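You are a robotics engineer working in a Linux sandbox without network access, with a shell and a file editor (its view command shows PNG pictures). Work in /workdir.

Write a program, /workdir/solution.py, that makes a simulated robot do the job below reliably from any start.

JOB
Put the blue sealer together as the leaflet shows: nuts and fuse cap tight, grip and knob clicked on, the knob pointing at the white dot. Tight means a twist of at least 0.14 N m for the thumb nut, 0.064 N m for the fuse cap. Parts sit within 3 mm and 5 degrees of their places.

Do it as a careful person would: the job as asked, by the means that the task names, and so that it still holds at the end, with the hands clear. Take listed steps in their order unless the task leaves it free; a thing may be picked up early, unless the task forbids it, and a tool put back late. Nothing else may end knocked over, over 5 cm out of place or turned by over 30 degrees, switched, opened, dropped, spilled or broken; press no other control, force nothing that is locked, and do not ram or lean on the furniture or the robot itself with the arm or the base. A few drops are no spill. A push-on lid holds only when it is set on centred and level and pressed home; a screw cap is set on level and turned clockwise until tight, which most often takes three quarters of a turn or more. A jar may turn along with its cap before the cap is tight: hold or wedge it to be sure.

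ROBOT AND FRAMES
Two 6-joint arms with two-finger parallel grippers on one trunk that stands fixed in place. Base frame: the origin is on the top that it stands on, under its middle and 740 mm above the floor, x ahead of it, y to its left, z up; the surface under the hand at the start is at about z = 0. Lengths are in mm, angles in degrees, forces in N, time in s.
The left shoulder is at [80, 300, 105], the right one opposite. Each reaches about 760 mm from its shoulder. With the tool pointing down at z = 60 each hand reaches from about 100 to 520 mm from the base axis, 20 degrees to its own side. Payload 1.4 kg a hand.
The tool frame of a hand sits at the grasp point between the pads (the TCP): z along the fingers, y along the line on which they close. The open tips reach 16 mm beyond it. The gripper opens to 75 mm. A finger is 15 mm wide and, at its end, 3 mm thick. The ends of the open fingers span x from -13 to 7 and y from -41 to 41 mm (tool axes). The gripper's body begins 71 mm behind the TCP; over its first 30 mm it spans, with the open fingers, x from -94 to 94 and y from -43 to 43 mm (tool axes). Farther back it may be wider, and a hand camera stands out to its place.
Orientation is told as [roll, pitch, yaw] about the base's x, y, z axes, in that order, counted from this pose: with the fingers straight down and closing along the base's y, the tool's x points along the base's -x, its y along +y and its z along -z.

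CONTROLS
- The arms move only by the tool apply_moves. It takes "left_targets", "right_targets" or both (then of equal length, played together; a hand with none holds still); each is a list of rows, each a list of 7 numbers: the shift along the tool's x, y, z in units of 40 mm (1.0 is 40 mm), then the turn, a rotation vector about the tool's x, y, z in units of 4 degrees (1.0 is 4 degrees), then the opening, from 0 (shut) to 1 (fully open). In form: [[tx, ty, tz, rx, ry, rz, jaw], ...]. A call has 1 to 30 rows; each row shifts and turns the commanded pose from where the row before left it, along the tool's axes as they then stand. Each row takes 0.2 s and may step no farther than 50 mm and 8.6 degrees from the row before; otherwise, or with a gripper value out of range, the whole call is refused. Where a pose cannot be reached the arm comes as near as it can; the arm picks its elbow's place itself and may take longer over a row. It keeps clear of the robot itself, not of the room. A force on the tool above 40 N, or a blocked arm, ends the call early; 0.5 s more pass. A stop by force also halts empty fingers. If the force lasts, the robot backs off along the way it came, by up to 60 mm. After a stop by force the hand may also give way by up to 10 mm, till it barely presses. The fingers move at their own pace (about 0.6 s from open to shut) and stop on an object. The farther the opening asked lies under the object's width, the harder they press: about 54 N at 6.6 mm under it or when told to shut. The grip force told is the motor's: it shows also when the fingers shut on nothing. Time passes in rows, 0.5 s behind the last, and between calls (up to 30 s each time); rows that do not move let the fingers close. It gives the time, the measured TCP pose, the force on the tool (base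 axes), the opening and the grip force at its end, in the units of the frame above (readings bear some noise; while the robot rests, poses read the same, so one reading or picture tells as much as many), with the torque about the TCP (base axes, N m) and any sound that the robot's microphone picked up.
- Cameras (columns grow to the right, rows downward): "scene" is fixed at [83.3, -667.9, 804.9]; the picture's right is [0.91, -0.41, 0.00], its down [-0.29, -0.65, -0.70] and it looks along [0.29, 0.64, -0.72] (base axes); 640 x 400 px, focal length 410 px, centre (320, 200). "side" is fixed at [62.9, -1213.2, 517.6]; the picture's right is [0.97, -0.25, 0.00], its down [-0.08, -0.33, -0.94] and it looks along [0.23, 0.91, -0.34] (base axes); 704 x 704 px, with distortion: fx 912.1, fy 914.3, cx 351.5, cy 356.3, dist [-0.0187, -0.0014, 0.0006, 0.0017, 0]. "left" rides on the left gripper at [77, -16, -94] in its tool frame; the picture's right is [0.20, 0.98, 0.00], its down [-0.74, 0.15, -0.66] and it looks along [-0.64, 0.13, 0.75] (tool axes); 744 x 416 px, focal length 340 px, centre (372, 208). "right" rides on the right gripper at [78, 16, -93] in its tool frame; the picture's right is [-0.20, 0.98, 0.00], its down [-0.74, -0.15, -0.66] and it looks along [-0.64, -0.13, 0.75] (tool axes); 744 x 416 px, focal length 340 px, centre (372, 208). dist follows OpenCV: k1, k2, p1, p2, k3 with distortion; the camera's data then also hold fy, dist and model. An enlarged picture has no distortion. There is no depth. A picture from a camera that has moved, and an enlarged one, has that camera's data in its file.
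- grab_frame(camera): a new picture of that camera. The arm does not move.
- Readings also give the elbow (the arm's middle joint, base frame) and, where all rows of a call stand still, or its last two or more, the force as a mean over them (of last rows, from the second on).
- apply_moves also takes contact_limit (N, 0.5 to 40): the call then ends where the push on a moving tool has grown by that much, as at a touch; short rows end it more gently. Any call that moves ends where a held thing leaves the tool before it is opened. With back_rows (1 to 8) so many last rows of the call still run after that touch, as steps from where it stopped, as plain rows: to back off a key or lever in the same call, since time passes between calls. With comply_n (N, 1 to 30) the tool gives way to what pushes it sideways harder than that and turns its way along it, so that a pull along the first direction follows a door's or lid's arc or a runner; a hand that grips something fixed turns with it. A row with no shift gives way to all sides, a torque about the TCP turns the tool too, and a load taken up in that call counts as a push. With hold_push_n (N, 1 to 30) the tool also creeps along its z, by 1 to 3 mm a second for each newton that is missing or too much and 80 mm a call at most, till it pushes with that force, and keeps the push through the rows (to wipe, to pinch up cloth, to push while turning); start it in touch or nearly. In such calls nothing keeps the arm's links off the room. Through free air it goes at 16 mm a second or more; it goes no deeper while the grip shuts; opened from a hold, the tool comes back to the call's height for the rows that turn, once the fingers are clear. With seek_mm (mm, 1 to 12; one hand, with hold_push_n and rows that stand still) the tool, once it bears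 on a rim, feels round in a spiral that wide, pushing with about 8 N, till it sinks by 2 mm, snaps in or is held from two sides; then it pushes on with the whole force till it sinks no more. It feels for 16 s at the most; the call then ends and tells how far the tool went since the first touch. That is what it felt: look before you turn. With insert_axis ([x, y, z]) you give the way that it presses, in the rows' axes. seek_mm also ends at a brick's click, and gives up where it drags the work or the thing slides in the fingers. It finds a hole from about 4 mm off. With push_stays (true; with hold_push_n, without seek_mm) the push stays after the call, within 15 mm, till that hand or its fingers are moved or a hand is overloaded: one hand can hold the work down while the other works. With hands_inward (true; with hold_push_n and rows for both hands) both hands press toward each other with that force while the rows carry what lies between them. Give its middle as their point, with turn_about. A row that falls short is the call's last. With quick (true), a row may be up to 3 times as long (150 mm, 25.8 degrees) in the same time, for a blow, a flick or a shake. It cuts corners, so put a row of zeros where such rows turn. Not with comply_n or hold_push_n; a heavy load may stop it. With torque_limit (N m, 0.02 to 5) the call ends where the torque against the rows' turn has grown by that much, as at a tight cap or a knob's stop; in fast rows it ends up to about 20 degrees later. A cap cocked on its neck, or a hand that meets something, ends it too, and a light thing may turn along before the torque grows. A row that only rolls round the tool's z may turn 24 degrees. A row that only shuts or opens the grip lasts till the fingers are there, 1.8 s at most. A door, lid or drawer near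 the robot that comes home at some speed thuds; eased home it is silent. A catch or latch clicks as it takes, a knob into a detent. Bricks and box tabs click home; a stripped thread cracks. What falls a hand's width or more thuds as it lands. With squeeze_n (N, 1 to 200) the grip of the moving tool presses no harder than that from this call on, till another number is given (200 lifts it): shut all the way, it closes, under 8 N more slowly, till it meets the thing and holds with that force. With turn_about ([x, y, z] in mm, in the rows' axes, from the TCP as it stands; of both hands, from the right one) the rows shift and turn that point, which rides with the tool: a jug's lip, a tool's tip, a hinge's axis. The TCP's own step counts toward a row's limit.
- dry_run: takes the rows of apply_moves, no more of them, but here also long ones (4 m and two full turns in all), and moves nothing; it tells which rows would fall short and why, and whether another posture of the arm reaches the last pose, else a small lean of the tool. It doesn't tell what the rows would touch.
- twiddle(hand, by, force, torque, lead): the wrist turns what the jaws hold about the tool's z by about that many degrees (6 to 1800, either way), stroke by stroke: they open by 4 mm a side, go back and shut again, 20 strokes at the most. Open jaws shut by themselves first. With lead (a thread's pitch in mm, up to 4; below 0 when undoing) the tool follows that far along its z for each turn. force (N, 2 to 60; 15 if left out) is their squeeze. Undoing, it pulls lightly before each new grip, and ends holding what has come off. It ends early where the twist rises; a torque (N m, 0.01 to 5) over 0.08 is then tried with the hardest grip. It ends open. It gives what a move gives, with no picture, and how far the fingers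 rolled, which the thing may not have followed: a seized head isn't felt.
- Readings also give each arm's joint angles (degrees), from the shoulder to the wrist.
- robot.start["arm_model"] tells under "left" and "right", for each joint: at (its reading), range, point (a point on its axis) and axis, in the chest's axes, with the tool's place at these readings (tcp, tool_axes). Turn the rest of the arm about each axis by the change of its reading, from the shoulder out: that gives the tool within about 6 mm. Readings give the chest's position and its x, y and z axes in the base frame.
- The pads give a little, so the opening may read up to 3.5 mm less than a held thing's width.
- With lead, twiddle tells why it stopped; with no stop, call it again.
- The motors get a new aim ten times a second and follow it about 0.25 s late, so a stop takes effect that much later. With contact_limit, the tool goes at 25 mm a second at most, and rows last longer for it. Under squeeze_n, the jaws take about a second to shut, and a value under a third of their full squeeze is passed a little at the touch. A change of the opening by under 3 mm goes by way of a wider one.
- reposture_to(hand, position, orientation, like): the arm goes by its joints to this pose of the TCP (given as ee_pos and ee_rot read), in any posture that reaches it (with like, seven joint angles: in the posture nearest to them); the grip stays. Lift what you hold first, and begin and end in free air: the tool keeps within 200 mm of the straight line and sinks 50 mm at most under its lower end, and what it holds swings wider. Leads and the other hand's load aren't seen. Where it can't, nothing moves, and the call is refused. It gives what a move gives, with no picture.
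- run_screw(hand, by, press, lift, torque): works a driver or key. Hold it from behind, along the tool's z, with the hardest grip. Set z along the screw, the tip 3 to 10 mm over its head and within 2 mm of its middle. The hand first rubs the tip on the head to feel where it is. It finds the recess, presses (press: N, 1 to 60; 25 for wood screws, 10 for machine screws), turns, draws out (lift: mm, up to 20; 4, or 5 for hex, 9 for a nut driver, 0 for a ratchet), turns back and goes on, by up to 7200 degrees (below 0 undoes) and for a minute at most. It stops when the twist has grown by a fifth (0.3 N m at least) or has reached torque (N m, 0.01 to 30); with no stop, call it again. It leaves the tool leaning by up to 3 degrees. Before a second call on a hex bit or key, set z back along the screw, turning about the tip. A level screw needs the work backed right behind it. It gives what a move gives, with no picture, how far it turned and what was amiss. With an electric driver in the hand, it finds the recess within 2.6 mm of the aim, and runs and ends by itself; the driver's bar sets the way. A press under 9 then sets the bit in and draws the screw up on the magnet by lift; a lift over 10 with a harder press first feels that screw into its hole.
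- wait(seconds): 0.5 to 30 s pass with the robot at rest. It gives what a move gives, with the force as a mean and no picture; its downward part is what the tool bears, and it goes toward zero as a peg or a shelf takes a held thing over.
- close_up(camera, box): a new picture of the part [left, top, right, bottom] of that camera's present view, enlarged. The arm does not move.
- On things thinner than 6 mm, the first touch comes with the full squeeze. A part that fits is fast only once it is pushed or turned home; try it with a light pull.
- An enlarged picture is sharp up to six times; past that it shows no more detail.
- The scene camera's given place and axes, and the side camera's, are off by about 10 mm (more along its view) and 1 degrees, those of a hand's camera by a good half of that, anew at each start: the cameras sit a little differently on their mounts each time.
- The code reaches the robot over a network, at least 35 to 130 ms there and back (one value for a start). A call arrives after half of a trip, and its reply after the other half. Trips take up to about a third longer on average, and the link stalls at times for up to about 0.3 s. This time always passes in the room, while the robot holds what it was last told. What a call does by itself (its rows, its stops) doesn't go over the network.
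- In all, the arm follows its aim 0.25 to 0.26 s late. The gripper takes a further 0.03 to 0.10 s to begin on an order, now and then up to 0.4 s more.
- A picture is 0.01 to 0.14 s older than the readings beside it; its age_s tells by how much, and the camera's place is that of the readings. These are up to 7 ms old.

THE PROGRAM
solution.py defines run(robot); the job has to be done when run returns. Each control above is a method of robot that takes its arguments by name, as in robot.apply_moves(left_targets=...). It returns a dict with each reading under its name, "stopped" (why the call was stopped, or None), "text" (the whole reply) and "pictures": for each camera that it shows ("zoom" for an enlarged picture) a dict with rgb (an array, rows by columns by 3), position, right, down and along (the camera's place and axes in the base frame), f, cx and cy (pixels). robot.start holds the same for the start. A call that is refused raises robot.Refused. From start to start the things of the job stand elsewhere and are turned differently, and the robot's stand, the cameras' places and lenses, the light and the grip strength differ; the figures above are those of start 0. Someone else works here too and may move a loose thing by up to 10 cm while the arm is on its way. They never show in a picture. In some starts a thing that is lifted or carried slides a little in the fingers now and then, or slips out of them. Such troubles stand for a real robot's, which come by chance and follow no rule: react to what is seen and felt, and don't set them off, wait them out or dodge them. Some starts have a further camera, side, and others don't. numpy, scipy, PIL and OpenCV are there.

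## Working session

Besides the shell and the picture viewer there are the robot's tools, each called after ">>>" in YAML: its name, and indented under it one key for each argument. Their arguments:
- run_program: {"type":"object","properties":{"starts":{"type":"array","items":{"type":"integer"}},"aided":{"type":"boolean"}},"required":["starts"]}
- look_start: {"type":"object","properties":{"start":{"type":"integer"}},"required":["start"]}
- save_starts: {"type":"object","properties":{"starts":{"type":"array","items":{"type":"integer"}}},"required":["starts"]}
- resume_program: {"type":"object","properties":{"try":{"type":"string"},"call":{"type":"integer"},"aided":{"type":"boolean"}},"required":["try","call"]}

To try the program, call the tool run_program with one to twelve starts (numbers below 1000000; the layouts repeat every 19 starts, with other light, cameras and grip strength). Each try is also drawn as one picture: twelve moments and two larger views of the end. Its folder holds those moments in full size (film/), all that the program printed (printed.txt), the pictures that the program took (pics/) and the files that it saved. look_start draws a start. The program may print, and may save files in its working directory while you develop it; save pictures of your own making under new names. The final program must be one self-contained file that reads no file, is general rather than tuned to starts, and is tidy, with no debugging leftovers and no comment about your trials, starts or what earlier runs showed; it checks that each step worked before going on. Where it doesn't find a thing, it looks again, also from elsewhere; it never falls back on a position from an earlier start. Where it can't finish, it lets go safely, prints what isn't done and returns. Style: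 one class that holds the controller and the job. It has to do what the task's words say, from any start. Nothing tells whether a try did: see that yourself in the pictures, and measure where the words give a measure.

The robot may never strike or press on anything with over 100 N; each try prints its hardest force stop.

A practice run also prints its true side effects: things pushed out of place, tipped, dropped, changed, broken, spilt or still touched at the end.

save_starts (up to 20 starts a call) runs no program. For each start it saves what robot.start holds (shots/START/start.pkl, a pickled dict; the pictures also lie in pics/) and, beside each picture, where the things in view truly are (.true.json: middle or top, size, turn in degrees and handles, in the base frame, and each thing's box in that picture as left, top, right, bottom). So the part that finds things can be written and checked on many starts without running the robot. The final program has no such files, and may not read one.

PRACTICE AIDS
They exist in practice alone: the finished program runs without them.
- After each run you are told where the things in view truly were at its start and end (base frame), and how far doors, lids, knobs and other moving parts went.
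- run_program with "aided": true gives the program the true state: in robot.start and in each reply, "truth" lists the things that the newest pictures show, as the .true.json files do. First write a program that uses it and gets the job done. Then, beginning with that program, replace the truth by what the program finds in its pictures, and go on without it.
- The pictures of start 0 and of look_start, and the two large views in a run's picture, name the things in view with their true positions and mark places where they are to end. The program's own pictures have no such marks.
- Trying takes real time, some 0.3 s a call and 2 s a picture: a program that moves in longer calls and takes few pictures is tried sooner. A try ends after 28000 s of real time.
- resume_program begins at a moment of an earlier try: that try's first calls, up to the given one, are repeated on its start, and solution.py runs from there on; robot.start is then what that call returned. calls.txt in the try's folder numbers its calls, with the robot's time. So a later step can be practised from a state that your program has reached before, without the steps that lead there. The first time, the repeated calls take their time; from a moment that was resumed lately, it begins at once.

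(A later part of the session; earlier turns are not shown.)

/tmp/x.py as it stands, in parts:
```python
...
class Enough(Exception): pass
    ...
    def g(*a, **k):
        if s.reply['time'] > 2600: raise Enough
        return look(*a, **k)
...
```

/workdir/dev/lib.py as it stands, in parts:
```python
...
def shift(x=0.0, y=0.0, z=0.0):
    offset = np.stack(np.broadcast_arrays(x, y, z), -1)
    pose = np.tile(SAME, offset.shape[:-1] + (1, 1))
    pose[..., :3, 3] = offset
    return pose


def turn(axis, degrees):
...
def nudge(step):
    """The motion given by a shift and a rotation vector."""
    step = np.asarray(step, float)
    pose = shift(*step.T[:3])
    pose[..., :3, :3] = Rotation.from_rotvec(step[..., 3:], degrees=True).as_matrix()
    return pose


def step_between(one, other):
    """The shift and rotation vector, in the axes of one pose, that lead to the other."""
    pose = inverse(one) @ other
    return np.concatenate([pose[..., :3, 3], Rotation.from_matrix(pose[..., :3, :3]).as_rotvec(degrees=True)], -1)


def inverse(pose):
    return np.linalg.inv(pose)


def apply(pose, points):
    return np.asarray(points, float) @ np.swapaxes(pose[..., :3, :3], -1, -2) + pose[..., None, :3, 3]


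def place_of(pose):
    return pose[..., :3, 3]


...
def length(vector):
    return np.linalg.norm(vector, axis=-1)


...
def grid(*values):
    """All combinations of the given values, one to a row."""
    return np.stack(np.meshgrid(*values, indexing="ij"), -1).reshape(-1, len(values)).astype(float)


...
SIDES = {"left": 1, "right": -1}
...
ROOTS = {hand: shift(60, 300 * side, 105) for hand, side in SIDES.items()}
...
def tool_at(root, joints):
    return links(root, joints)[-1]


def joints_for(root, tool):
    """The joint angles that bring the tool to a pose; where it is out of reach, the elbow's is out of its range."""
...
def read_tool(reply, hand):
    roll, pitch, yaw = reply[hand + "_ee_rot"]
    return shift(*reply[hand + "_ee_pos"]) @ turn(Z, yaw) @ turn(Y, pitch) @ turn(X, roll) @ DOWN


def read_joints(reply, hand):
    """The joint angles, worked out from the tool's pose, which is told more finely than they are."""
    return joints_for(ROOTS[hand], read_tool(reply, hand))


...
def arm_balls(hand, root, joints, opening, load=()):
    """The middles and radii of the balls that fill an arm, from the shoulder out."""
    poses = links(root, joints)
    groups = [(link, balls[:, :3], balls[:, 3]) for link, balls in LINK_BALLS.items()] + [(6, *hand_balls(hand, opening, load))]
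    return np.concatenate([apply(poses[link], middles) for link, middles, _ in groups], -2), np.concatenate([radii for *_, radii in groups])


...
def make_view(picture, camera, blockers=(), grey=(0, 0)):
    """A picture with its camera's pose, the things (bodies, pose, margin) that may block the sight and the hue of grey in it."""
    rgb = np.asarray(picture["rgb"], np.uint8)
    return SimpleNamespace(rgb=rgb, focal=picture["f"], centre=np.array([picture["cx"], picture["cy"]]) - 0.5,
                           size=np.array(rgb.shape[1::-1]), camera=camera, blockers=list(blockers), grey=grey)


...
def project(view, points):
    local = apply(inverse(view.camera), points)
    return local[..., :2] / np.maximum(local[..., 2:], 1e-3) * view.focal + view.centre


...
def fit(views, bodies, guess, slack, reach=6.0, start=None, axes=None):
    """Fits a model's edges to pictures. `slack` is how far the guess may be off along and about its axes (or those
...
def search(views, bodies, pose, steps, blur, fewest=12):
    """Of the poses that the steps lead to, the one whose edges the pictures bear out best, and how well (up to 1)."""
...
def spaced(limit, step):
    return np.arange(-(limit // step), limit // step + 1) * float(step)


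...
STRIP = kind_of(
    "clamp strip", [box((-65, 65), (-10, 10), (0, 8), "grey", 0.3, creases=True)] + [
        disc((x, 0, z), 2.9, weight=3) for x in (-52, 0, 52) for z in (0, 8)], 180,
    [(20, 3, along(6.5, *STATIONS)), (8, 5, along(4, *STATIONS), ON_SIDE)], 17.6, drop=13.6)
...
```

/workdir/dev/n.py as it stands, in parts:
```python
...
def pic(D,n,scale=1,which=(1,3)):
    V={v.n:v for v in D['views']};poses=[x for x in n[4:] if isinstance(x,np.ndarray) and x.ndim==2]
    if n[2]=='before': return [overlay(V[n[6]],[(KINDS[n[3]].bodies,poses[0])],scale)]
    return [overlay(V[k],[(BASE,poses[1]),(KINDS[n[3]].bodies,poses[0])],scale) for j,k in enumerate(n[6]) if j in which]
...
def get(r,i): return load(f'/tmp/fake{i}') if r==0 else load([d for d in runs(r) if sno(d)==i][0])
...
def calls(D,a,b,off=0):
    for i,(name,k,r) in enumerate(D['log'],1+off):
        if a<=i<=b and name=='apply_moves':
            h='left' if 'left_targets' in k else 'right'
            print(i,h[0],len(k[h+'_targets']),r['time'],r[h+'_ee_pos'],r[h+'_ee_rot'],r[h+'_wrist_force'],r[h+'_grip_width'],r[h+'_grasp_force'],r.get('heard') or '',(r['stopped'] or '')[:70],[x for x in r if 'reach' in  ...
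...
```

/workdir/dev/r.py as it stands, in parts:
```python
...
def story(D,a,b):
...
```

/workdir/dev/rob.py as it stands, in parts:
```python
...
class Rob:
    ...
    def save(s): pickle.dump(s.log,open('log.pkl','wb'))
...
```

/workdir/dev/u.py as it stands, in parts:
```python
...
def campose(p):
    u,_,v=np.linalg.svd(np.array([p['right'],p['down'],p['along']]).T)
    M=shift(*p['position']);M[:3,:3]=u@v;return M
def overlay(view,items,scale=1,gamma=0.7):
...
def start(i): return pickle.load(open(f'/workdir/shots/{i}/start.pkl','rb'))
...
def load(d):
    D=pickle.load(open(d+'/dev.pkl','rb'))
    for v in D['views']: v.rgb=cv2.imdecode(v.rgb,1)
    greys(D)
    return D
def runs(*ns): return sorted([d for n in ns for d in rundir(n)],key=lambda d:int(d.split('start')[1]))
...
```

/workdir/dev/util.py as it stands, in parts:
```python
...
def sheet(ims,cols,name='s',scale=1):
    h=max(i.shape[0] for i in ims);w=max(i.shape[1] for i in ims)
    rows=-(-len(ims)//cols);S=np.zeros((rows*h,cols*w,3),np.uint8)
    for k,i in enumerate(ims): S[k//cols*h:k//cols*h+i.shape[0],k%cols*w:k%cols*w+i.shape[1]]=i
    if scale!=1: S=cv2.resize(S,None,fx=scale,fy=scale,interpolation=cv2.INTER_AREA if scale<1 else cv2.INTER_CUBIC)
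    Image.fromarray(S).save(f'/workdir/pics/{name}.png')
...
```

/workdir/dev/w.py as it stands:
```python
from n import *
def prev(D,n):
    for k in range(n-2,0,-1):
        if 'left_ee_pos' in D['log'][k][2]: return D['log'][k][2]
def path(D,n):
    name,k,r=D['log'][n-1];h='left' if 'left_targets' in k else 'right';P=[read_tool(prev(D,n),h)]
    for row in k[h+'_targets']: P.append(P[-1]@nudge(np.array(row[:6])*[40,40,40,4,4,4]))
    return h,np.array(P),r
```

View /workdir/pics/s.png

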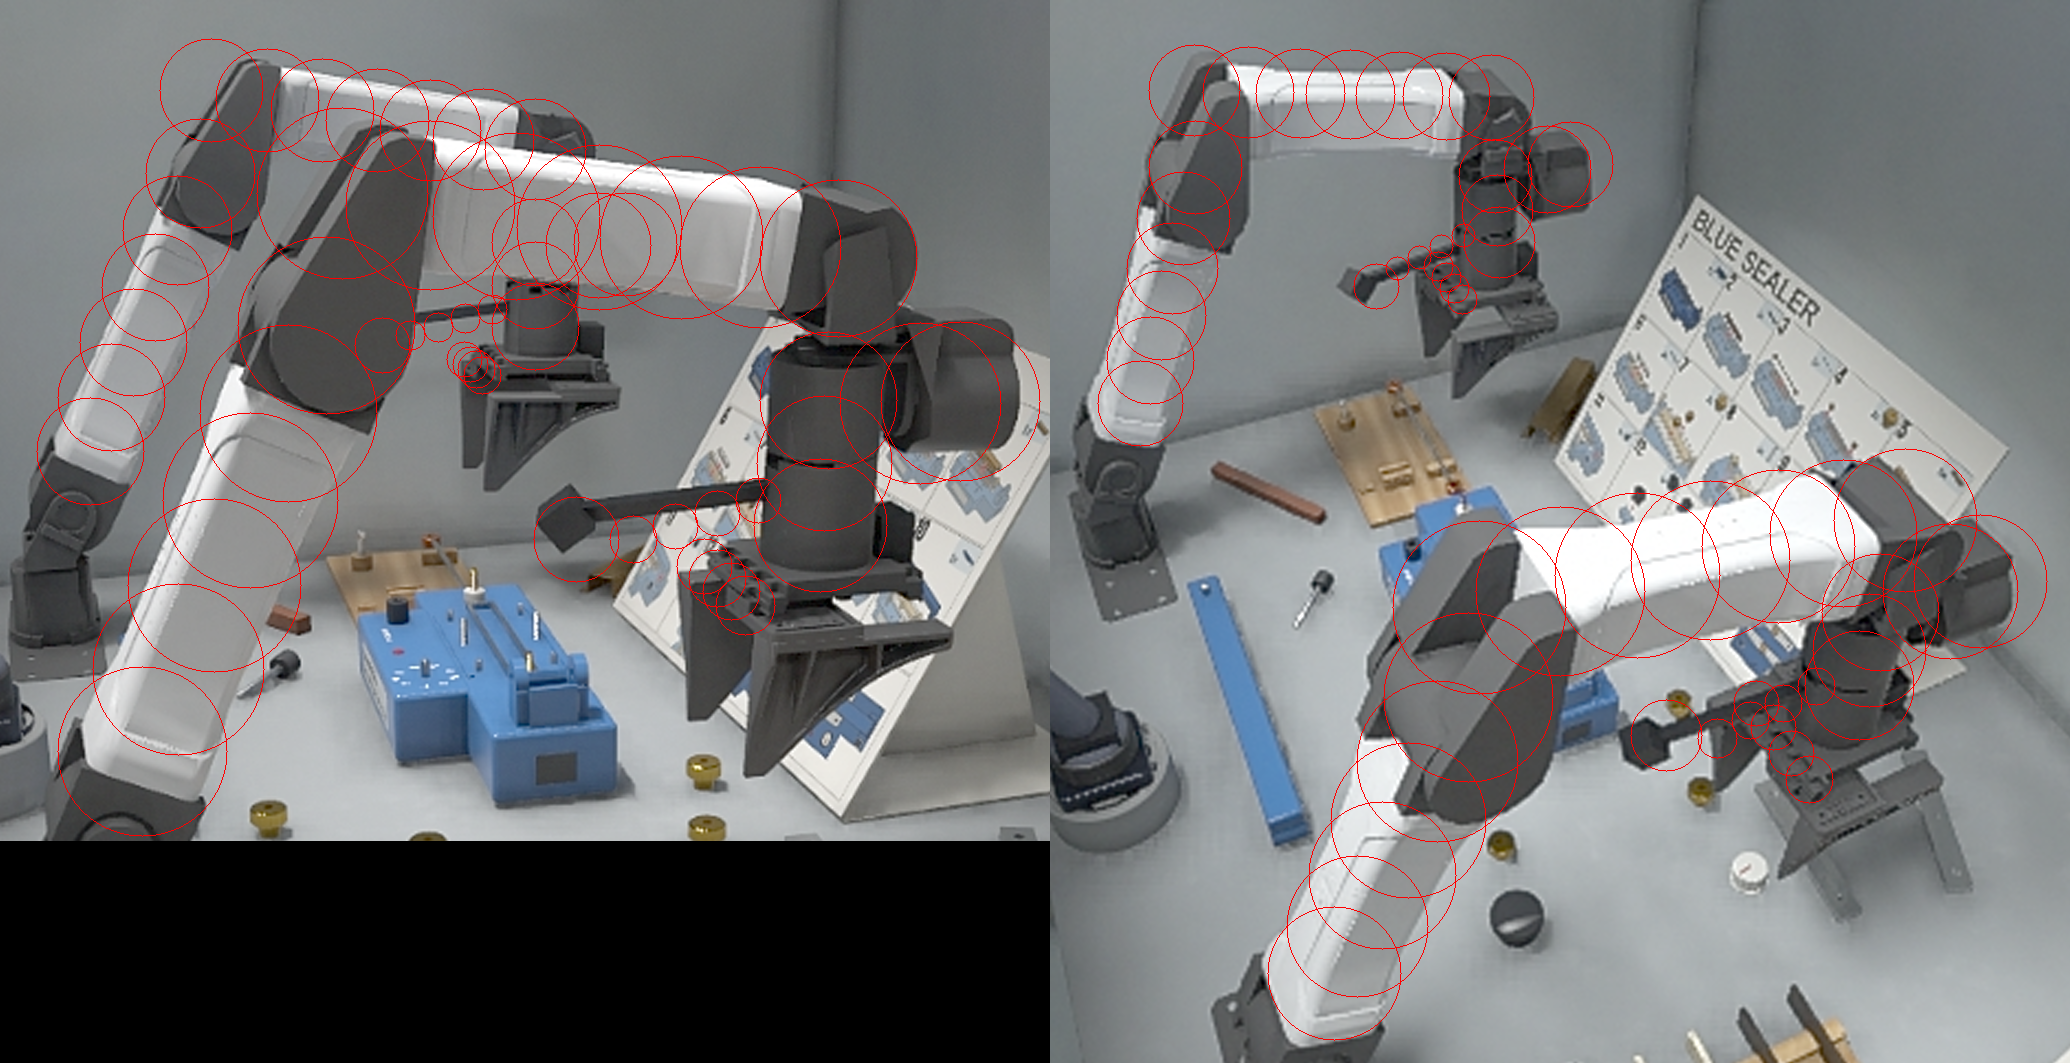

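```bash
cd /workdir/dev; export OMP_NUM_THREADS=1; python - <<'E'
from n import *
ims=[]
for i in (0,2,4,6,7):
    S=start(i);print(i,list(S['pictures']))
D=get(22,25)
best=[]
for s in (25,23,19,21,26):
    D=get(22,s);P=np.array([(-90,410,330.)])
    for v in D['views']:
        q=project(v,P)[0]
        if (q>0).all() and (q<v.size).all() and apply(inverse(v.camera),P)[0,2]>0: best.append((s,v))
print(len(best))
for i in (4,6):
    S=start(i)
    for cam in ('side','scene'):
        if cam in S['pictures']:
            p=S['pictures'][cam];v=make_view(p,campose(p));im=(255*(v.rgb/255)**0.6).astype(np.uint8)
            for P in ((-90,410,330),(0,430,330),(-200,430,330),(0,430,0)): cv2.circle(im,tuple(np.int32(project(v,[P])[0]).tolist()),3,(255,0,0),1)
            ims.append(im[:400,:400])
for s,v in best[:2]:
    im=(255*(v.rgb/255)**0.6).astype(np.uint8);cv2.circle(im,tuple(np.int32(project(v,[(-90,410,330)])[0]).tolist()),3,(255,0,0),1);ims.append(im)
h=max(i.shape[0] for i in ims);Image.fromarray(np.hstack([np.pad(i,((0,h-i.shape[0]),(0,0),(0,0))) for i in ims])).save('/workdir/pics/s.png')
E
```

```text
0 ['scene', 'right', 'left', 'side']
2 ['scene', 'right', 'left', 'side']
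4 ['scene', 'right', 'left', 'side']
6 ['scene', 'right', 'left', 'side']
7 ['scene', 'right', 'left', 'side']
7
```

View /workdir/pics/s.png

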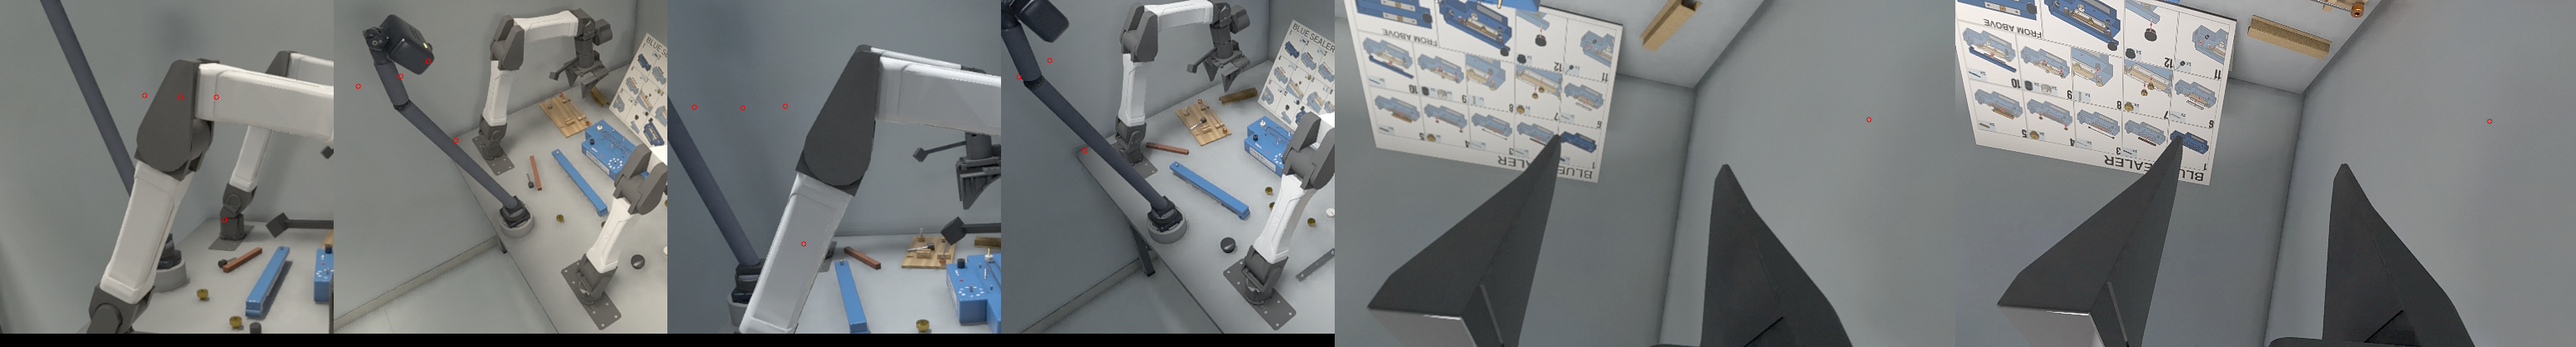

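```bash
cd /workdir/dev; export OMP_NUM_THREADS=1; python - <<'E'
from n import *
for d in runs(22,19,20):
    D=pickle.load(open(d+'/dev.pkl','rb'));w=D['limits'][1,1];out=[]
    for i,(name,k,r) in enumerate(D['log']):
        if name=='apply_moves' and 'left_targets' in k:
            e=np.array(r['left_elbow']);g=w-e[1]-42
            if g<48 or 'blocked' in (r['stopped'] or ''): out.append((int(g),int(e[0]),'B' if 'blocked' in (r['stopped'] or '') else ''))
    if out: print(d[-11:],round(w),len(out),' '.join(f'{g}@{x}{b}' for g,x,b in sorted(set(out))[:22]))
E
```

```text
022_start19 432 17 -3@6 0@3 0@5 0@7 1@9 3@9 4@5 6@4 9@-9 12@-8 13@-8 28@36 35@-91 43@5
022_start21 430 18 -10@-24 3@-2 8@12 9@-13 12@-40 12@-15 14@7 14@11 16@13 17@16 18@17 23@-4 23@-3 25@18 25@24 27@-116
022_start23 429 55 -3@12B 3@4B 13@33 16@-47 16@33 18@-36B 19@-73 19@35 20@14 22@-74 22@35 24@20 25@21 26@38 27@24 28@-66 28@28 28@40 29@41 30@-54 31@-7 31@5
022_start25 431 5 24@-50B 24@-17 34@32 43@-98B 57@-114B
```

```bash
cd /workdir/dev; export OMP_NUM_THREADS=1; python - <<'E' | cut -c1-230
from w import *
D=get(22,25)
for n,(name,k,r) in enumerate(D['log'],1):
    if name=='apply_moves' and 'blocked' in (r['stopped'] or ''):
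        h,P,r=path(D,n);row=int(r['stopped'].split()[3]);J=joints_for(ROOTS[h],P);print(n,r['stopped'][:100],prev(D,n)['left_elbow'],r['left_elbow'],r['time']-prev(D,n)['time'])
        for i in range(0,min(row+2,len(J))):
            m,rad=arm_balls(h,ROOTS[h],J[i],75);print('  ',i,np.int32(J[i]),'maxy',(m[:,1]+rad).max().round(),np.int32(place_of(P[i])))
# elbow gaps along commanded paths that were not blocked
for s in (25,23,21,19):
    D=get(22,s);w=D['limits'][1,1];out=[]
    for n,(name,k,r) in enumerate(D['log'],1):
        if n>5 and name=='apply_moves' and 'left_targets' in k and not r['stopped']:
            h,P,r=path(D,n);m,rad=arm_balls(h,ROOTS[h],joints_for(ROOTS[h],P),75);g=w-m[:,5,1]-42;i=g.argmin()
            if g[i]<50: out.append((int(g[i]),int(m[i,5,0])))
    print(s,sorted(set(out))[:14])
E
```

```text
503 stopped in row 5 (left hand): the arm was blocked (forearm on something outside); the commanded pose [-108.2, 317.2, 290.4] [-114.9, 332.0, 282.2] 2.099999999999909
   0 [ -5 -45  14  -4   4   6] maxy 359.0 [173 297 243]
   1 [-11 -46  14  -3   8  11] maxy 380.0 [169 293 246]
   2 [-12 -47  14  -3   8  11] maxy 383.0 [170 293 249]
   3 [-12 -47  13  -2   9  12] maxy 386.0 [165 294 250]
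   4 [-13 -48  13  -3  10  13] maxy 391.0 [166 293 253]
   5 [-15 -48  13  -3  11  14] maxy 396.0 [165 294 255]
525 stopped in row 6 (left hand): the arm was blocked; the commanded pose is now the measured one [-106.4, 303.1, 290.8] [-50.5, 364.4, 324.9] 2.099999999999909
   0 [  0 -45  14  -3   1   2] maxy 362.0 [170 302 243]
   1 [ -8 -41  18  -9   2   8] maxy 368.0 [197 278 229]
   2 [-16 -38  21 -15   2  13] maxy 386.0 [218 249 217]
   3 [-23 -36  24 -22   2  19] maxy 399.0 [232 216 203]
   4 [-30 -33  27 -27   2  24] maxy 406.0 [238 182 188]
   5 [-37 -30  29 -33   2  29] maxy 411.0 [238 148 173]
   6 [-43 -27  32 -38   2  34] maxy 413.0 [231 115 158]
1106 stopped in row 3 (left hand): the arm was blocked (forearm on something outside); the commanded pose [-105.8, 327.2, 287.6] [-98.3, 345.5, 298.0] 1.1000000000001364
   0 [ -9 -45  14  -3   7  10] maxy 373.0 [170 294 245]
   1 [-20 -41  15  -5  10  15] maxy 404.0 [185 271 239]
   2 [-23 -37  15  -7   8  12] maxy 406.0 [199 255 232]
   3 [-27 -33  15  -9   7   9] maxy 406.0 [209 237 223]
   4 [-31 -29  16 -12   5   7] maxy 404.0 [218 217 213]
25 [(25, -18), (25, -16), (27, -50), (28, -24), (36, 34), (43, -96), (44, -105), (44, -23), (47, -101), (47, -27), (48, -103), (49, -98), (49, -14)]
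23 [(0, 12), (3, 5), (12, 32), (16, -66), (16, -47), (17, 34), (18, -47), (18, -35), (18, 35), (19, -69), (19, -12), (20, 36), (21, -73), (21, -8)]
21 [(-10, -28), (-10, -27), (0, -5), (4, 0), (7, -15), (8, 6), (9, -41), (9, -39), (9, 10), (10, 10), (12, -16), (13, -14), (14, 9), (14, 16)]
19 [(-6, 2), (-2, 3), (-2, 4), (-1, 3), (-1, 6), (0, 3), (0, 6), (2, 4), (2, 9), (6, 6), (9, -10), (9, 7), (10, -9), (11, -8)]
```

```bash
cd /workdir/dev; export OMP_NUM_THREADS=1; python - <<'E' | cut -c1-230
from w import *
for s in (25,23,21,19):
    D=get(22,s);w=D['limits'][1,1];out=[];print(s,D['offsets']['left'],step_between(ROOTS['left'],D['roots']['left']),D['offsets']['right'],step_between(ROOTS['right'],D['roots']['right']))
    for n,(name,k,r) in enumerate(D['log'],1):
        if n>5 and name=='apply_moves' and 'left_targets' in k:
            h,P,r=path(D,n);B='blocked' in (r['stopped'] or '')
            if B: P=P[:int(r['stopped'].split()[3])+1]
            m,rad=arm_balls(h,D['roots'][h],joints_for(ROOTS[h],P)+D['offsets'][h],75);g=w-m[:,5,1]-42;i=g.argmin()
            if g[i]<50 or B: out.append((int(g[i]),int(m[i,5,0]),'B'*B))
    print('   ',sorted(set(out))[:10],[o for o in out if o[2]])
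E
```

```text
25 [ 0.9  0.2  0.5 -6.1 -1.7 -1.9] [-21.9  -1.4   6.5   0.8  -0.4   0. ] [-0.6  0.1  1.1  0.8 -0.2 -3.6] [ 6.7  0.9  1.7 -0.6 -0.7 -0. ]
    [(24, -39, 'B'), (31, -40, ''), (32, -41, ''), (34, -74, ''), (34, -48, ''), (38, -75, 'B'), (42, 10, ''), (48, -135, 'B')] [(48, -135, 'B'), (24, -39, 'B'), (38, -75, 'B')]
23 [ 0.1  0.8 -1.6 -2.9 -0.3  1.3] [-17.3   2.5  -1.2   0.1   0.1   0. ] [ 0.4  0.8  0.9 -1.1 -1.5 -0.3] [-1.2 -0.2  4.9  0.  -0.5  0. ]
    [(-23, -1, 'B'), (0, -34, 'B'), (0, -2, ''), (4, -9, ''), (9, -78, 'B'), (13, 16, ''), (15, -81, ''), (16, -61, ''), (18, -84, ''), (18, -61, '')] [(9, -78, 'B'), (0, -34, 'B'), (-23, -1, 'B')]
21 [ 0.1  1.6  0.5  1.7  0.  -4. ] [ 9.5 -2.4  2.2  0.1 -1.6  0. ] [ 0.3 -0.   0.6  2.3 -0.6  2.7] [10.5  1.1 -1.1 -0.7 -0.9  0. ]
    [(-2, -21, ''), (-2, -20, ''), (7, 1, ''), (12, 5, ''), (14, -8, ''), (16, -33, ''), (16, -31, ''), (17, 13, ''), (18, 16, ''), (19, -8, '')] []
19 [ 0.2  0.1 -0.1  4.  -1.1 -0.4] [15.3  1.5 -6.8  0.4 -0.9  0. ] [ 0.1  0.  -0.2  1.3  0.   3.4] [ 4.8  0.8 -3.7 -0.5 -0.8  0. ]
    [(-5, 14, ''), (-1, 14, ''), (-1, 16, ''), (0, 15, ''), (0, 18, ''), (1, 17, ''), (3, 15, ''), (3, 20, ''), (7, 18, ''), (10, 1, '')] []
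```

```bash
cd /workdir/dev; export OMP_NUM_THREADS=1; python - <<'E' | cut -c1-200
from w import *
for s in (27,28,24,29,19):
    D=get(22,s);aim={h:read_tool(D['start'],h) for h in SIDES};seg={h:[] for h in SIDES};print('==',s)
    def flush(h,why):
        if len(seg[h])>2: print('  ',h,len(seg[h]),np.median(seg[h],0),why)
        seg[h]=[]
    for n,(name,k,r) in enumerate(D['log'],1):
        if name!='apply_moves': continue
        h='left' if 'left_targets' in k else 'right'
        for row in k[h+'_targets']: aim[h]=aim[h]@nudge(np.array(row[:6])*[40,40,40,4,4,4])
        short=any('out of reach' in x for x in r)
        if r['stopped'] or short:
            if short or len(seg[h])>25: flush(h,(n,'SHORT' if short else r['stopped'][30:60]))
            seg[h]=[];aim[h]=read_tool(r,h)
        elif abs(read_joints(r,h)[2]+10)<45: seg[h].append(read_joints(r,h)-joints_for(ROOTS[h],aim[h]))
        if s==29 and n>345 or n>760: break
    for h in SIDES: flush(h,'end')
E
```

```text
== 27
   left 137 [ 0.2 -0.2  0.1 -0.1  0.1 -0.3] (262, 'the torque grew by the amount ')
   left 94 [ 0.1 -0.5  1.  -0.1  0.2  1.1] (381, 'the held thing left the tool; ')
   right 26 [-0.1  0.2 -0.7  0.   0.1  0.3] (583, 'SHORT')
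   left 169 [ 0.1  0.5 -0.5  0.1  0.3  0.4] end
   right 25 [-0.1  0.1 -0.8  1.   0.6  0.7] end
== 28
   left 123 [-0.1  0.4 -0.2 -0.1  0.1 -0. ] (237, 'the torque grew by the amount ')
   left 95 [ 0.1  0.   0.2 -0.1 -0.2  0.7] (361, 'the torque grew by the amount ')
   left 80 [ 0.2 -0.  -0.4  0.6 -0.6  1.3] (499, 'SHORT')
   left 71 [ 0.   0.8 -0.6  0.7  0.   0.1] (636, 'the held thing left the tool; ')
   left 28 [-0.2  0.4 -0.8  0.7  0.5  0.2] end
   right 76 [-0.2 -0.3 -1.2  0.3 -0.2  0.9] end
== 24
   left 136 [ 0.1 -0.3 -0.3  0.4 -0.  -0.3] (302, ' the torque grew by the amount')
   left 91 [ 0.1 -0.   0.4  0.3  0.1  0.6] (422, 'the torque grew by the amount ')
   right 26 [-0.2 -0.  -0.3  0.2 -0.2  0. ] (555, 'SHORT')
   left 156 [ 0.2 -0.3 -0.3  0.2 -0.7  0.6] (711, ' the torque grew by the amount')
   left 33 [ 0.1 -0.  -0.1  1.   0.2  1.6] end
   right 29 [-0.2 -0.3 -0.3  1.8  0.4  0. ] end
== 29
   left 60 [-0.4 -0.7 -0.6  0.5  0.2 -0.2] (160, 'SHORT')
   left 83 [ 1.2 -1.  -2.6  1.8 -1.1  4.2] (341, 'SHORT')
   right 27 [ 0.2 -0.1 -0.2 -0.3 -0.3 -0.2] end
== 19
   right 73 [ 0.1  0.2  0.3 -0.   0.1 -0.1] (250, ' the torque grew by the amount')
   left 139 [-0.2  0.1 -0.6  0.3  0.2  0. ] (389, 'the torque grew by the amount ')
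   right 54 [-0.2 -0.7  0.5  0.  -0.6  0.6] (546, 'SHORT')
   left 98 [ 0.3 -0.  -0.3 -0.4 -0.4  0.7] (689, ' the torque grew by the amount')
   left 23 [ 0.2 -0.1  0.  -0.1  0.8  2.6] end
   right 70 [ 0.7 -1.7  1.1 -0.9 -1.1 -0.3] end
```

```bash
cd /workdir/dev; export OMP_NUM_THREADS=1; python - <<'E' | cut -c1-150
from r import *
for s,a,b in((28,485,790),(30,500,625),(27,575,660)):
    D=get(22,s);print('==',s,place_of(D['base']));story(D,a,b)
E
```

```text
== 28 [379.2 363.5  48. ]
492  inspect 0.87 [-0.1 -0.1  0.9 -1.3  0.1 -0.7]
492 762 DONE clamp strip True
496 777 exam [0.69] [595.3  25.1   4.2] [-0. -0.  1.] T[593, 27, 4] y-83 t0
499 783 SETBACK Setback('the left arm was stopped: out of reach')
501 787 exam [0.13] [611.8   9.4   4.1] [ 0. -0.  1.] T[593, 27, 4] y-83 t0
508  cand [594, 22, 0]0.59 [591, 27, 10]0.27 [572, 23, 9]0.25
513 814 exam [0.67] [595.5  21.9   4. ] [0. 0. 1.] T[593, 27, 4] y-83 t0
528  cand [582, 33, 0]0.58 [588, -15, 0]0.43x [610, 133, 9]0.32
533 866 exam [0.72] [583.7  31.4   4. ] [0. 0. 1.] T[581, 36, 4] y-84 t0
549  cand [543, 34, 0]0.64 [379, 191, 59]0.35 [604, 141, 0]0.35
554 917 exam [0.18] [525.5  23.1  10. ] [0. 1. 0.] T[543, 36, 4] y-83 t0
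561  cand [544, 36, 0]0.70 [538, 87, 0]0.53x [551, -16, 0]0.38x
566 946 exam [0.32] [543.7  34.9   4. ] [0. 0. 1.] T[543, 36, 4] y-83 t0
573  cand [544, 36, 0]0.56 [549, -21, 0]0.50x [610, 125, 9]0.33
578 977 exam [0.5] [538.9  33.6  13.2] [ 0. -0.  1.] T[543, 36, 4] y-83 t0
578  plan left 7.5 final  32 
580  before 0.16 [532.1  31.9  13.1] T[543, 36, 4] y-83 t0
580 982 SETBACK Setback('the clamp strip is not where it was')
584 990 exam [0.75] [547.1  35.5   4. ] [0. 0. 1.] T[543, 36, 4] y-83 t0
584  plan left 8.8 final  30 
586  before 0.19 [542.3  43.9   4. ] T[543, 36, 4] y-83 t0
586 995 SETBACK Setback('the clamp strip is not where it was')
594 1009 exam [0.68] [543.8  33.5   4. ] [0. 0. 1.] T[543, 36, 4] y-83 t0
594  plan left 8.4 final  30 
596  before 0.47 [536.3  36.5   4. ] T[543, 36, 4] y-83 t0
601  table 9.0 -0.6
610  gripped 0.0 [-0.7  0.6 -0.3]
610 1037 SETBACK Setback('the clamp strip was not caught')
621  cand [546, 39, 0]0.51 [551, -12, 0]0.43x [395, 186, 59]0.23
626 1075 exam [0.77] [546.1  36.    4. ] [0. 0. 1.] T[544, 40, 4] y-84 t0
626  plan left 14.3 aside  14 rough
628  before 0.58 [547.5  37.3   4.3] T[544, 40, 4] y-84 t0
634  gripped 19.1 [ 0.5  0.6 -2.6]
636 1092 SETBACK Setback('the clamp strip slipped out of the left hand')
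647  cand [623, 143, 10]0.41 [570, 35, 0]0.33 [624, 145, 0]0.31
671 1167 exam [0.39] [ 356.8 -109.6    0.4] [ 0.  1. -0.] T[548, 37, 4] y-97 t0
690  cand [270, -100, 10]0.44 [222, 298, 24]0.36 [341, -110, 0]0.36
701 1234 exam [0.5] [ 317.5 -127.6  -19.2] [-0.  1. -0.] T[548, 37, 4] y-97 t0
701 1234 SETBACK Setback("the clamp strip can't be reached")
705 1247 exam [0.28] [ 328.4 -128.   -11.8] [-0.1  1.   0.2] T[548, 37, 4] y-97 t0
712  cand [397, -116, 10]0.36 [284, -95, 9]0.34 [354, -120, 9]0.33
723 1285 exam [0.43] [ 312.  -127.1   19.8] [-0.  1. -0.] T[548, 37, 4] y-97 t0
723  plan right 9.9 final PASS 1 rough
725  before 0.49 [ 314.7 -126.    20. ] T[548, 37, 4] y-97 t0
730  gripped 3.1 [0.5 0.9 1.3]
730 1300 SETBACK Setback('the clamp strip was not caught')
737  cand [222, 280, 25]0.48 [259, 504, 35]0.41 [285, -62, 9]0.37
749 1343 exam [0.19] [204.7 296.3  27.7] [-0.5  0.8 -0.2] T[405, 365, 56] y93 t1
753  cand [407, 366, 50]0.57 [190, 256, 9]0.53 [233, 352, 35]0.51
757 1363 exam [0.54] [404.6 364.3  62.1] [-0.  -0.1  1. ] T[405, 365, 56] y93 t1
767  cand [406, 367, 50]0.81 [434, 278, 10]0.73 [425, 308, 9]0.71
771 1398 exam [0.68] [405.4 367.6  55.2] [-0.  0.  1.] T[405, 365, 56] y93 t1
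783  cand [405, 366, 50]0.85 [403, 366, 63]0.67 [422, 396, 74]0.61
787 1435 exam [0.71] [418.7 374.   45.1] [-0.   1.  -0.1] T[405, 366, 56] y93 t1
== 30 [430.6 350.4  48.8]
505  inspect 0.95 [-0.1  0.4  0.5 -0.9 -0.1 -0.2]
505 829 DONE clamp strip True
508 841 exam [0.88] [587.2  21.4   5.1] [ 0. -0.  1.] T[585, 25, 4] y-125 t0
508  plan right 10.5 aside  31 rough
510  before 0.74 [585.5  21.5   5.6] T[585, 25, 4] y-125 t0
515  table 0.9 1.4
523  gripped 0.1 [-5.3 -0.1 -2.1]
523 867 SETBACK Setback('the clamp strip was not caught')
530  cand [584, 24, 0]0.53 [554, -18, 0]0.34x [616, 109, 0]0.33
535 899 exam [0.8] [584.8  22.6   4. ] [0. 0. 1.] T[585, 25, 4] y-125 t0
535  plan right 11.0 aside  30 
537  before 0.61 [585.2  23.    4.4] T[585, 25, 4] y-125 t0
542  table 0.6 0.3
546  gripped 19.2 [-1.4 -0.6 -0.6]
548 920 SETBACK Setback('the clamp strip slipped out of the right hand')
559  cand [580, 16, 0]0.50 [479, 227, 59]0.44 [557, 114, 0]0.43
564 956 exam [0.81] [579.7  15.1   4. ] [0. 0. 1.] T[580, 18, 4] y-125 t0
564  plan right 11.4 aside  30 rough
566  before 0.27 [571.5  23.5   3.9] T[566, 17, 4] y-124 t0
572  table 0.5 -0.3
577  gripped 0.0 [-1.6  0.1 -0.1]
577 977 SETBACK Setback('the clamp strip was not caught')
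588  cand [511, 13, 0]0.76 [559, 111, 10]0.60 [481, -29, 0]0.47x
593 1014 exam [0.83] [510.5  12.9   4. ] [0. 0. 1.] T[510, 14, 4] y-126 t0
593  plan right 8.1 aside  10 
595  before 0.62 [514.5  14.8   5. ] T[510, 14, 4] y-126 t0
596 1022 SETBACK Setback('the right arm was stopped: out of reach')
600 1034 exam [0.74] [510.8  14.7   4. ] [0. 0. 1.] T[510, 14, 4] y-126 t0
600  plan right 8.4 aside  20 
602  before 0.66 [509.7  10.5   4.4] T[510, 14, 4] y-126 t0
607  table -0.6 0.1
612  gripped 18.8 [-0.4  1.3  0.8]
622 1074 exam [0.79] [194.5 111.6   4.7] [-0. -0.  1.] T[195, 112, 4] y-108 t0
622  plan left 3.3 final  10 
624  before 0.97 [194.8 112.8   4.6] T[195, 112, 4] y-108 t0
== 27 [429.6 254.6  49.4]
579  inspect 0.92 [-0.6 -0.6  0.4  1.8  0.1 -0.1]
579 899 DONE clamp strip True
582 909 exam [0.38] [569.9 -93.2   4.4] [ 0. -0.  1.] T[560, -91, 4] y-131 t0
582  plan right 7.3 aside  20 
583 912 SETBACK Setback('the right arm was stopped: out of reach')
585 918 exam [0.88] [560.6 -91.7   4. ] [-0.  0.  1.] T[560, -91, 4] y-131 t0
585  plan right 8.3 aside  20 
587  before 0.62 [560.2 -94.7   3.6] T[560, -91, 4] y-131 t0
592  table -2.6 -1.5
596  gripped 19.1 [1.6 0.3 3.4]
606 953 exam [0.83] [156.  106.4   4.6] [-0. -0.  1.] T[157, 108, 4] y-77 t0
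606  plan left 3.4 final  1 
608  before 0.71 [157.  106.5   4.7] T[157, 108, 4] y-77 t0
614  table -1.3 0.3
619  gripped 0.2 [ 1.  -0.2 -0.8]
619 972 SETBACK Setback('the clamp strip was not caught')
630  cand [90, 124, 0]0.75 [95, 120, 9]0.58 [335, 221, 25]0.51
635 1009 exam [0.91] [ 88.7 124.5   4. ] [0. 0. 1.] T[90, 125, 4] y-75 t0
635  plan left 9.3 aside  10 rough
637  before 0.75 [ 89.7 124.8   4.6] T[90, 125, 4] y-75 t0
643  table -0.4 0.3
647  gripped 19.3 [ 0.4 -0.3  1.6]
658 1049 exam [0.57] [264.  127.6   4. ] [0. 0. 1.] T[263, 128, 4] y-55 t0
658  plan left 3.7 final  0 
660  before 0.73 [262.8 128.1   4.3] T[263, 128, 4] y-55 t0
```

```bash
cd /workdir/dev; export OMP_NUM_THREADS=1; python - <<'E' | cut -c1-150
from r import *
D=get(22,28);V={v.n:v for v in D['views']};ims=[]
for n in D['notes']:
    if n[2]=='examined' and n[0] in (501,554): ims.append(overlay(V[n[5][0]],[(STRIP.bodies,n[6])]));print(n[0],V[n[5][0]].hand,place_of(V[n[5][0]].camera))
    if n[2]=='before' and n[0] in (580,586): ims+=pic(D,n);print(n[0],V[n[6]].hand,place_of(V[n[6]].camera))
sheet(ims,2,'s',0.8)
E
```

```text
501 left [541.6  89.4 187.8]
554 left [432.5  26.5 193. ]
580 left [504.8 189.9  98.8]
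586 left [506.8 202.   91.3]
```

View /workdir/pics/s.png

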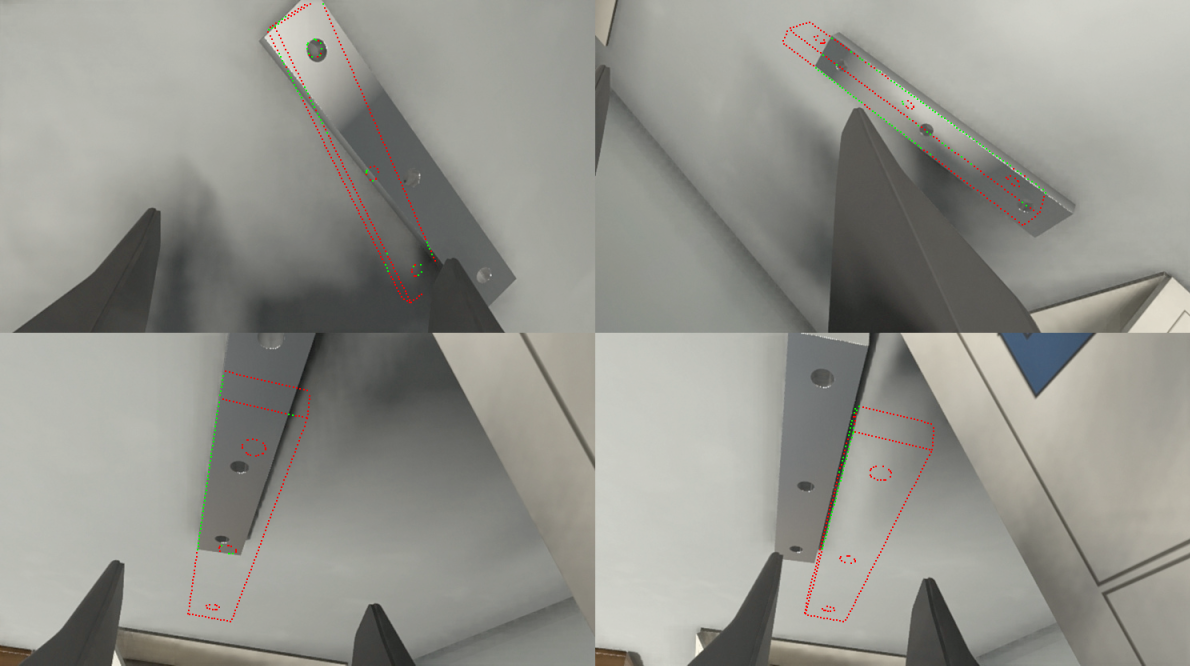

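```bash
cd /workdir/dev; export OMP_NUM_THREADS=1; python - <<'E' | cut -c1-200
from r import *
D=get(22,28);V={v.n:v for v in D['views']}
print(D['offsets'],[step_between(ROOTS[h],D['roots'][h]) for h in SIDES])
calls(D,578,587)
T=shift(543,36,0)@turn(Z,-83)
for k in (580,586,596,584,594):
    v=V[k];best=None
    # turn the camera about the wrist
    st=grid([0],[0],[0],spaced(10,0.5),spaced(10,0.5),spaced(6,2))
    piv=v.camera@shift(0,0,-60)
    pose,sc=search([v],STRIP.bodies,T,step_between(T,piv@nudge(st)@inverse(piv)@T),4)
    pose,s2=fit([v],STRIP.bodies,pose,(20,20,20,5,5,5),8)
    tool=v.camera@inverse(D['mount'][v.hand]);true=T@inverse(pose)@tool
    print(k,np.int32(v.read),round(s2,2),'tool err',step_between(tool,true),'joint err',joints_for(D['roots'][v.hand],true)-v.read-D['offsets'][v.hand])
E
```

```text
{'left': array([ 0.4,  0.2, -0.4, -2.7, -1.7, -0.8]), 'right': array([-0.2,  0.8,  0.5,  0.1,  0.4,  1.8])} [array([-12.2,   3.5,  -1.7,  -0.4,  -0.3,   0. ]), array([ 2.2, -1.4,  3.3, -0.4, -0.7, -0.
579 l 8 981.7 [532.2, 80.5, 59.2] [-4.5, -29.1, -81.1] [-1.5, 0.5, -0.4] 60.3 0.1   
581 l 12 986.5 [518.6, 23.6, 106.9] [-30.4, -9.8, 6.1] [3.5, -1.3, 0.9] 75.3 0.0   
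583 l 12 989.9 [513.6, 134.8, 87.6] [-7.1, -41.4, -79.8] [2.4, 0.7, 0.3] 75.3 0.1   
585 l 4 995.2 [534.6, 94.7, 46.8] [-4.9, -26.3, -80.4] [-2.5, 1.7, -0.2] 35.8 0.0   
587 l 1 996.4 [538.7, 93.8, 47.5] [-4.0, -26.5, -80.7] [2.3, -0.7, 0.8] 45.0 0.2   
580 [-20  62 -64  -8 -27 -59] 0.74 tool err [ -8.7  12.9 -11.9   0.7  -2.2  -0.5] joint err [  1.3   4.7 -11.2   6.6  -2.6  -0.7]
586 [-19  64 -65  -7 -25 -60] 0.88 tool err [-20.7  14.1 -18.1  -2.9  -0.7   1.5] joint err [ -0.5   2.6 -10.    4.    0.9   0.4]
596 [-18  61 -61  -8 -25 -59] 0.9 tool err [-5.6  4.2 -4.6 -1.5  0.6  0.4] joint err [-0.4  2.5 -6.5  2.7  1.3  0.5]
584 [-10  44 -35 -18 -41 -68] 0.92 tool err [-1.4 -0.2  3.3  0.8  1.4 -0.7] joint err [-0.7  2.  -3.7  2.7  1.2  0.6]
594 [ -6  48 -43 -11 -39 -38] 0.97 tool err [-1.5  0.5  2.  -0.1  1.3 -0.5] joint err [-0.5  2.4 -4.4  2.8  1.   0.3]
```

```bash
cd /workdir/dev; export OMP_NUM_THREADS=1; ls ../runs/022_start28/pics | wc -l; ls ../runs/022_start28/pics | tail -4; python - <<'E' | cut -c1-200
from r import *
D=get(22,28)
print({k:v for k,v in D['log'][585][2].items()})
print(D['log'][584][2]['text'])
E
```

```text
696
997_zoom.json
997_zoom.png
999_zoom.json
999_zoom.png
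{'stopped': None, 'text': '1.82 times; it has an f, cx and cy of its own', '1.82 times; it has an f, cx and cy of its own': '', 'truth': [{'name': 'sealer base', 'centre': [356.0, 343.0, 45.0], 'size'
time: 995.2
left_ee_pos: [534.6, 94.7, 46.8]
left_ee_rot: [-4.9, -26.3, -80.4]
left_wrist_force: [-2.5, 1.7, -0.2]
left_torque: [-0.01, 0.01, 0.0]
left_grip_width: 35.8
left_grasp_force: 0.0
left_joint angles: [19.3, 63.9, 0.0, 24.5, 82.8, 64.7, -60.2]
left_elbow: [304.6, 217.8, 221.5]
right_ee_pos: [201.8, -298.1, 265.0]
right_ee_rot: [1.6, -42.2, -1.6]
right_wrist_force: [-0.7, -0.1, 0.5]
right_torque: [-0.01, -0.02, -0.01]
right_grip_width: 75.0
right_grasp_force: 0.0
right_joint angles: [-0.5, -44.5, 0.0, 103.0, 79.2, 89.2, 0.8]
right_elbow: [-104.7, -302.3, 294.2]
left joints allow a turn about the tool's z of: [50.0, 0.0]
chest position: [-0.0, 0.1, 105.1]
chest axes: [[1.0, 0.0, 0.0], [0.0, 1.0, 0.0], [0.0, 0.0, 1.0]]
```

```bash
cd /workdir/dev; export OMP_NUM_THREADS=1; python - <<'E' | cut -c1-200
from r import *
import os
for s in (28,25):
    D=get(22,s);d=[x for x in runs(22) if sno(x)==s][0]
    M={h:inverse(read_tool(D['start'],h))@campose(D['start']['pictures'][h]) for h in SIDES};E=[]
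    for v in D['views']:
        f=[x for x in glob.glob(f'{d}/pics/{v.n:03d}_*.json') if 'true' not in x and ('zoom' in x or v.hand in x)]
        if not f: continue
        j=json.load(open(f[0]));c=campose(j);e=step_between(tool_at(ROOTS[v.hand],v.read),c@inverse(M[v.hand]));E.append((length(e[:3]),v.n,e))
    E.sort(key=lambda x:-x[0]);print(s,len(E),np.percentile([e[0] for e in E],[50,90,99]),[(e[1],e[2]) for e in E[:4]])
D=get(22,28)
for k in (579,585,583):
    print([(t['centre'],t['yaw']) for t in D['log'][k][2]['truth'] if t['name']=='clamp strip'])
E
```

```text
28 77 [128.6 357.8 470.6] [(755, array([355.6, 301.9, 249.2, -17.7, -81.3, 130.7])), (433, array([-98.7, 376.2, 230.7, -33.2, -11.6, 176.3])), (757, array([ 241.7, -352. ,  -80.6,  -18.5,   12.8,   35
25 101 [149.8 269.8 454.7] [(1025, array([-295.6,   54.3,  415.9,   15.2,   30.4,   12.6])), (421, array([-41.4, 206.4, 403. ,  38.9,  23.1, -22. ])), (535, array([ 145.5, -392.9,  -55.2,   44.7,   -0
[([405.0, 365.0, 56.0], 93.0), ([543.0, 36.0, 4.0], -83.0)]
[([405.0, 365.0, 56.0], 93.0), ([543.0, 36.0, 4.0], -83.0)]
[([405.0, 365.0, 56.0], 93.0), ([543.0, 36.0, 4.0], -83.0)]
```

```bash
cd /workdir/dev; export OMP_NUM_THREADS=1; python - <<'E' | cut -c1-250
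from r import *
import os
for s in (28,25):
    D=get(22,s);d=[x for x in runs(22) if sno(x)==s][0]
    M={h:inverse(read_tool(D['start'],h))@campose(D['start']['pictures'][h]) for h in SIDES};E=[]
    F=sorted(glob.glob(f'{d}/pics/*_zoom.json'),key=lambda x:int(os.path.basename(x).split('_')[0]));Z_=[v for v in D['views'] if D['log'][v.n-1][0]=='close_up'];print(len(F),len(Z_),F[-1],Z_[-1].n)
    for f,v in zip(F,Z_):
        j=json.load(open(f));c=campose(j);e=step_between(tool_at(ROOTS[v.hand],v.read),c@inverse(M[v.hand]));E.append((length(e[:3]),v.n,e))
    print([e[2] for e in E if e[1] in (580,586)])
    E.sort(key=lambda x:-x[0]);print(s,len(E),np.percentile([e[0] for e in E],[50,90,99]),[(e[1],e[2]) for e in E[:4]])
E
```

```text
169 169 /workdir/runs/022_start28/pics/1098_zoom.json 1035
[array([-2.2, -0.3, -1.3, -0.3, -0.2,  0.2]), array([ 0.2, -1.8,  1.1,  0.3,  0.2, -0.1])]
28 169 [1.1 1.9 3.6] [(596, array([-4. ,  1.5, -2.3, -0.7, -0.5,  0.5])), (552, array([-1.6, -3.2, -1.6,  0.5, -0.5,  0.5])), (501, array([-2. , -2.7,  0.3,  0.4, -0.1,  0.3])), (451, array([-2.1, -2.1,  1.2,  0.2, -0.1,  0.2]))]
254 254 /workdir/runs/022_start25/pics/1570_zoom.json 1507
[array([ 0.4, -1.3, -0. ,  0. , -0. ,  0.1])]
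25 254 [0.8 1.7 2.4] [(1138, array([ 2.3, -0.6,  3.1, -0.3,  0.3,  0.1])), (1272, array([2. , 1.1, 0.7, 0.1, 0.1, 0. ])), (458, array([ 1.6, -1.5,  1.1,  0.1,  0.1,  0. ])), (1277, array([2. , 1.1, 0.7, 0.1, 0.1, 0. ]))]
```

```bash
cd /workdir/dev; export OMP_NUM_THREADS=1; cat ../runs/022_start25/pics/1570_zoom.json | tr -d ' \n' | cut -c1-500; echo; python - <<'E' | cut -c1-250
from r import *
import os
D=get(22,25);print({k:v for k,v in D['start']['pictures']['left'].items() if k!='rgb'})
g=[(i,r) for i,(nm,k,r) in enumerate(D['log']) if nm=='grab_frame'];print(list(g[5][1].keys()))
# pose drift between a move's reply and the next reading of that hand at rest
out=[]
for i in range(1,len(D['log'])):
    nm,k,r=D['log'][i-1]
    if nm!='apply_moves': continue
    h='left' if 'left_targets' in k else 'right'
    for nm2,k2,r2 in D['log'][i:i+6]:
        if nm2=='apply_moves':
            if h+'_targets' not in k2: out.append((len(k[h+'_targets']),*step_between(read_tool(r,h),read_tool(r2,h)),*(read_joints(r2,h)-read_joints(r,h))))
            break
out=np.array(out);L=length(out[:,1:4]);print(len(out),np.percentile(L,[25,50,75,90,99]));print(out[np.argsort(-L)[:6]])
E
```

```text
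{"position":[285.8,-124.9,269.1],"right":[-0.7747,0.3418,-0.532],"down":[-0.4124,0.3646,0.8348],"along":[0.4793,0.8661,-0.1415],"f":1286.7,"cx":148.9,"cy":540.8,"age_s":0.131}

{'position': array([321.7, 280.2, 222.2]), 'right': array([-0.2,  1. , -0. ]), 'down': array([0.7, 0.2, 0.7]), 'along': array([ 0.6,  0.1, -0.8]), 'f': 340.2, 'cx': 372.0, 'cy': 208.0, 'age_s': 0.118}
['stopped', 'text', 'taken', 'truth']
83 [0.3 0.5 1.  1.6 2.1]
[[ 6.   1.6 -0.   1.6  0.4  0.4  0.1  0.1  0.3 -0.   0.3 -0.3 -0.3]
 [10.   0.1  2.  -0.3 -0.2 -0.2 -0.2  0.2 -0.  -0.  -0.2 -0.   0. ]
 [ 8.   1.5 -0.8 -0.7  0.2  0.   0.2 -0.2 -0.3  0.5 -0.3 -0.1 -0. ]
 [ 7.   0.5  1.7  0.5 -0.1 -0.1 -0.1  0.2 -0.6  1.3 -0.8  0.1 -0.1]
 [ 7.  -0.   1.8 -0.1 -0.1 -0.1 -0.2  0.3 -0.1  0.1 -0.1 -0.  -0.1]
 [ 3.   0.8 -0.3  1.5  0.2  0.2 -0.1 -0.   0.9 -1.4  0.8  0.1  0. ]]
```

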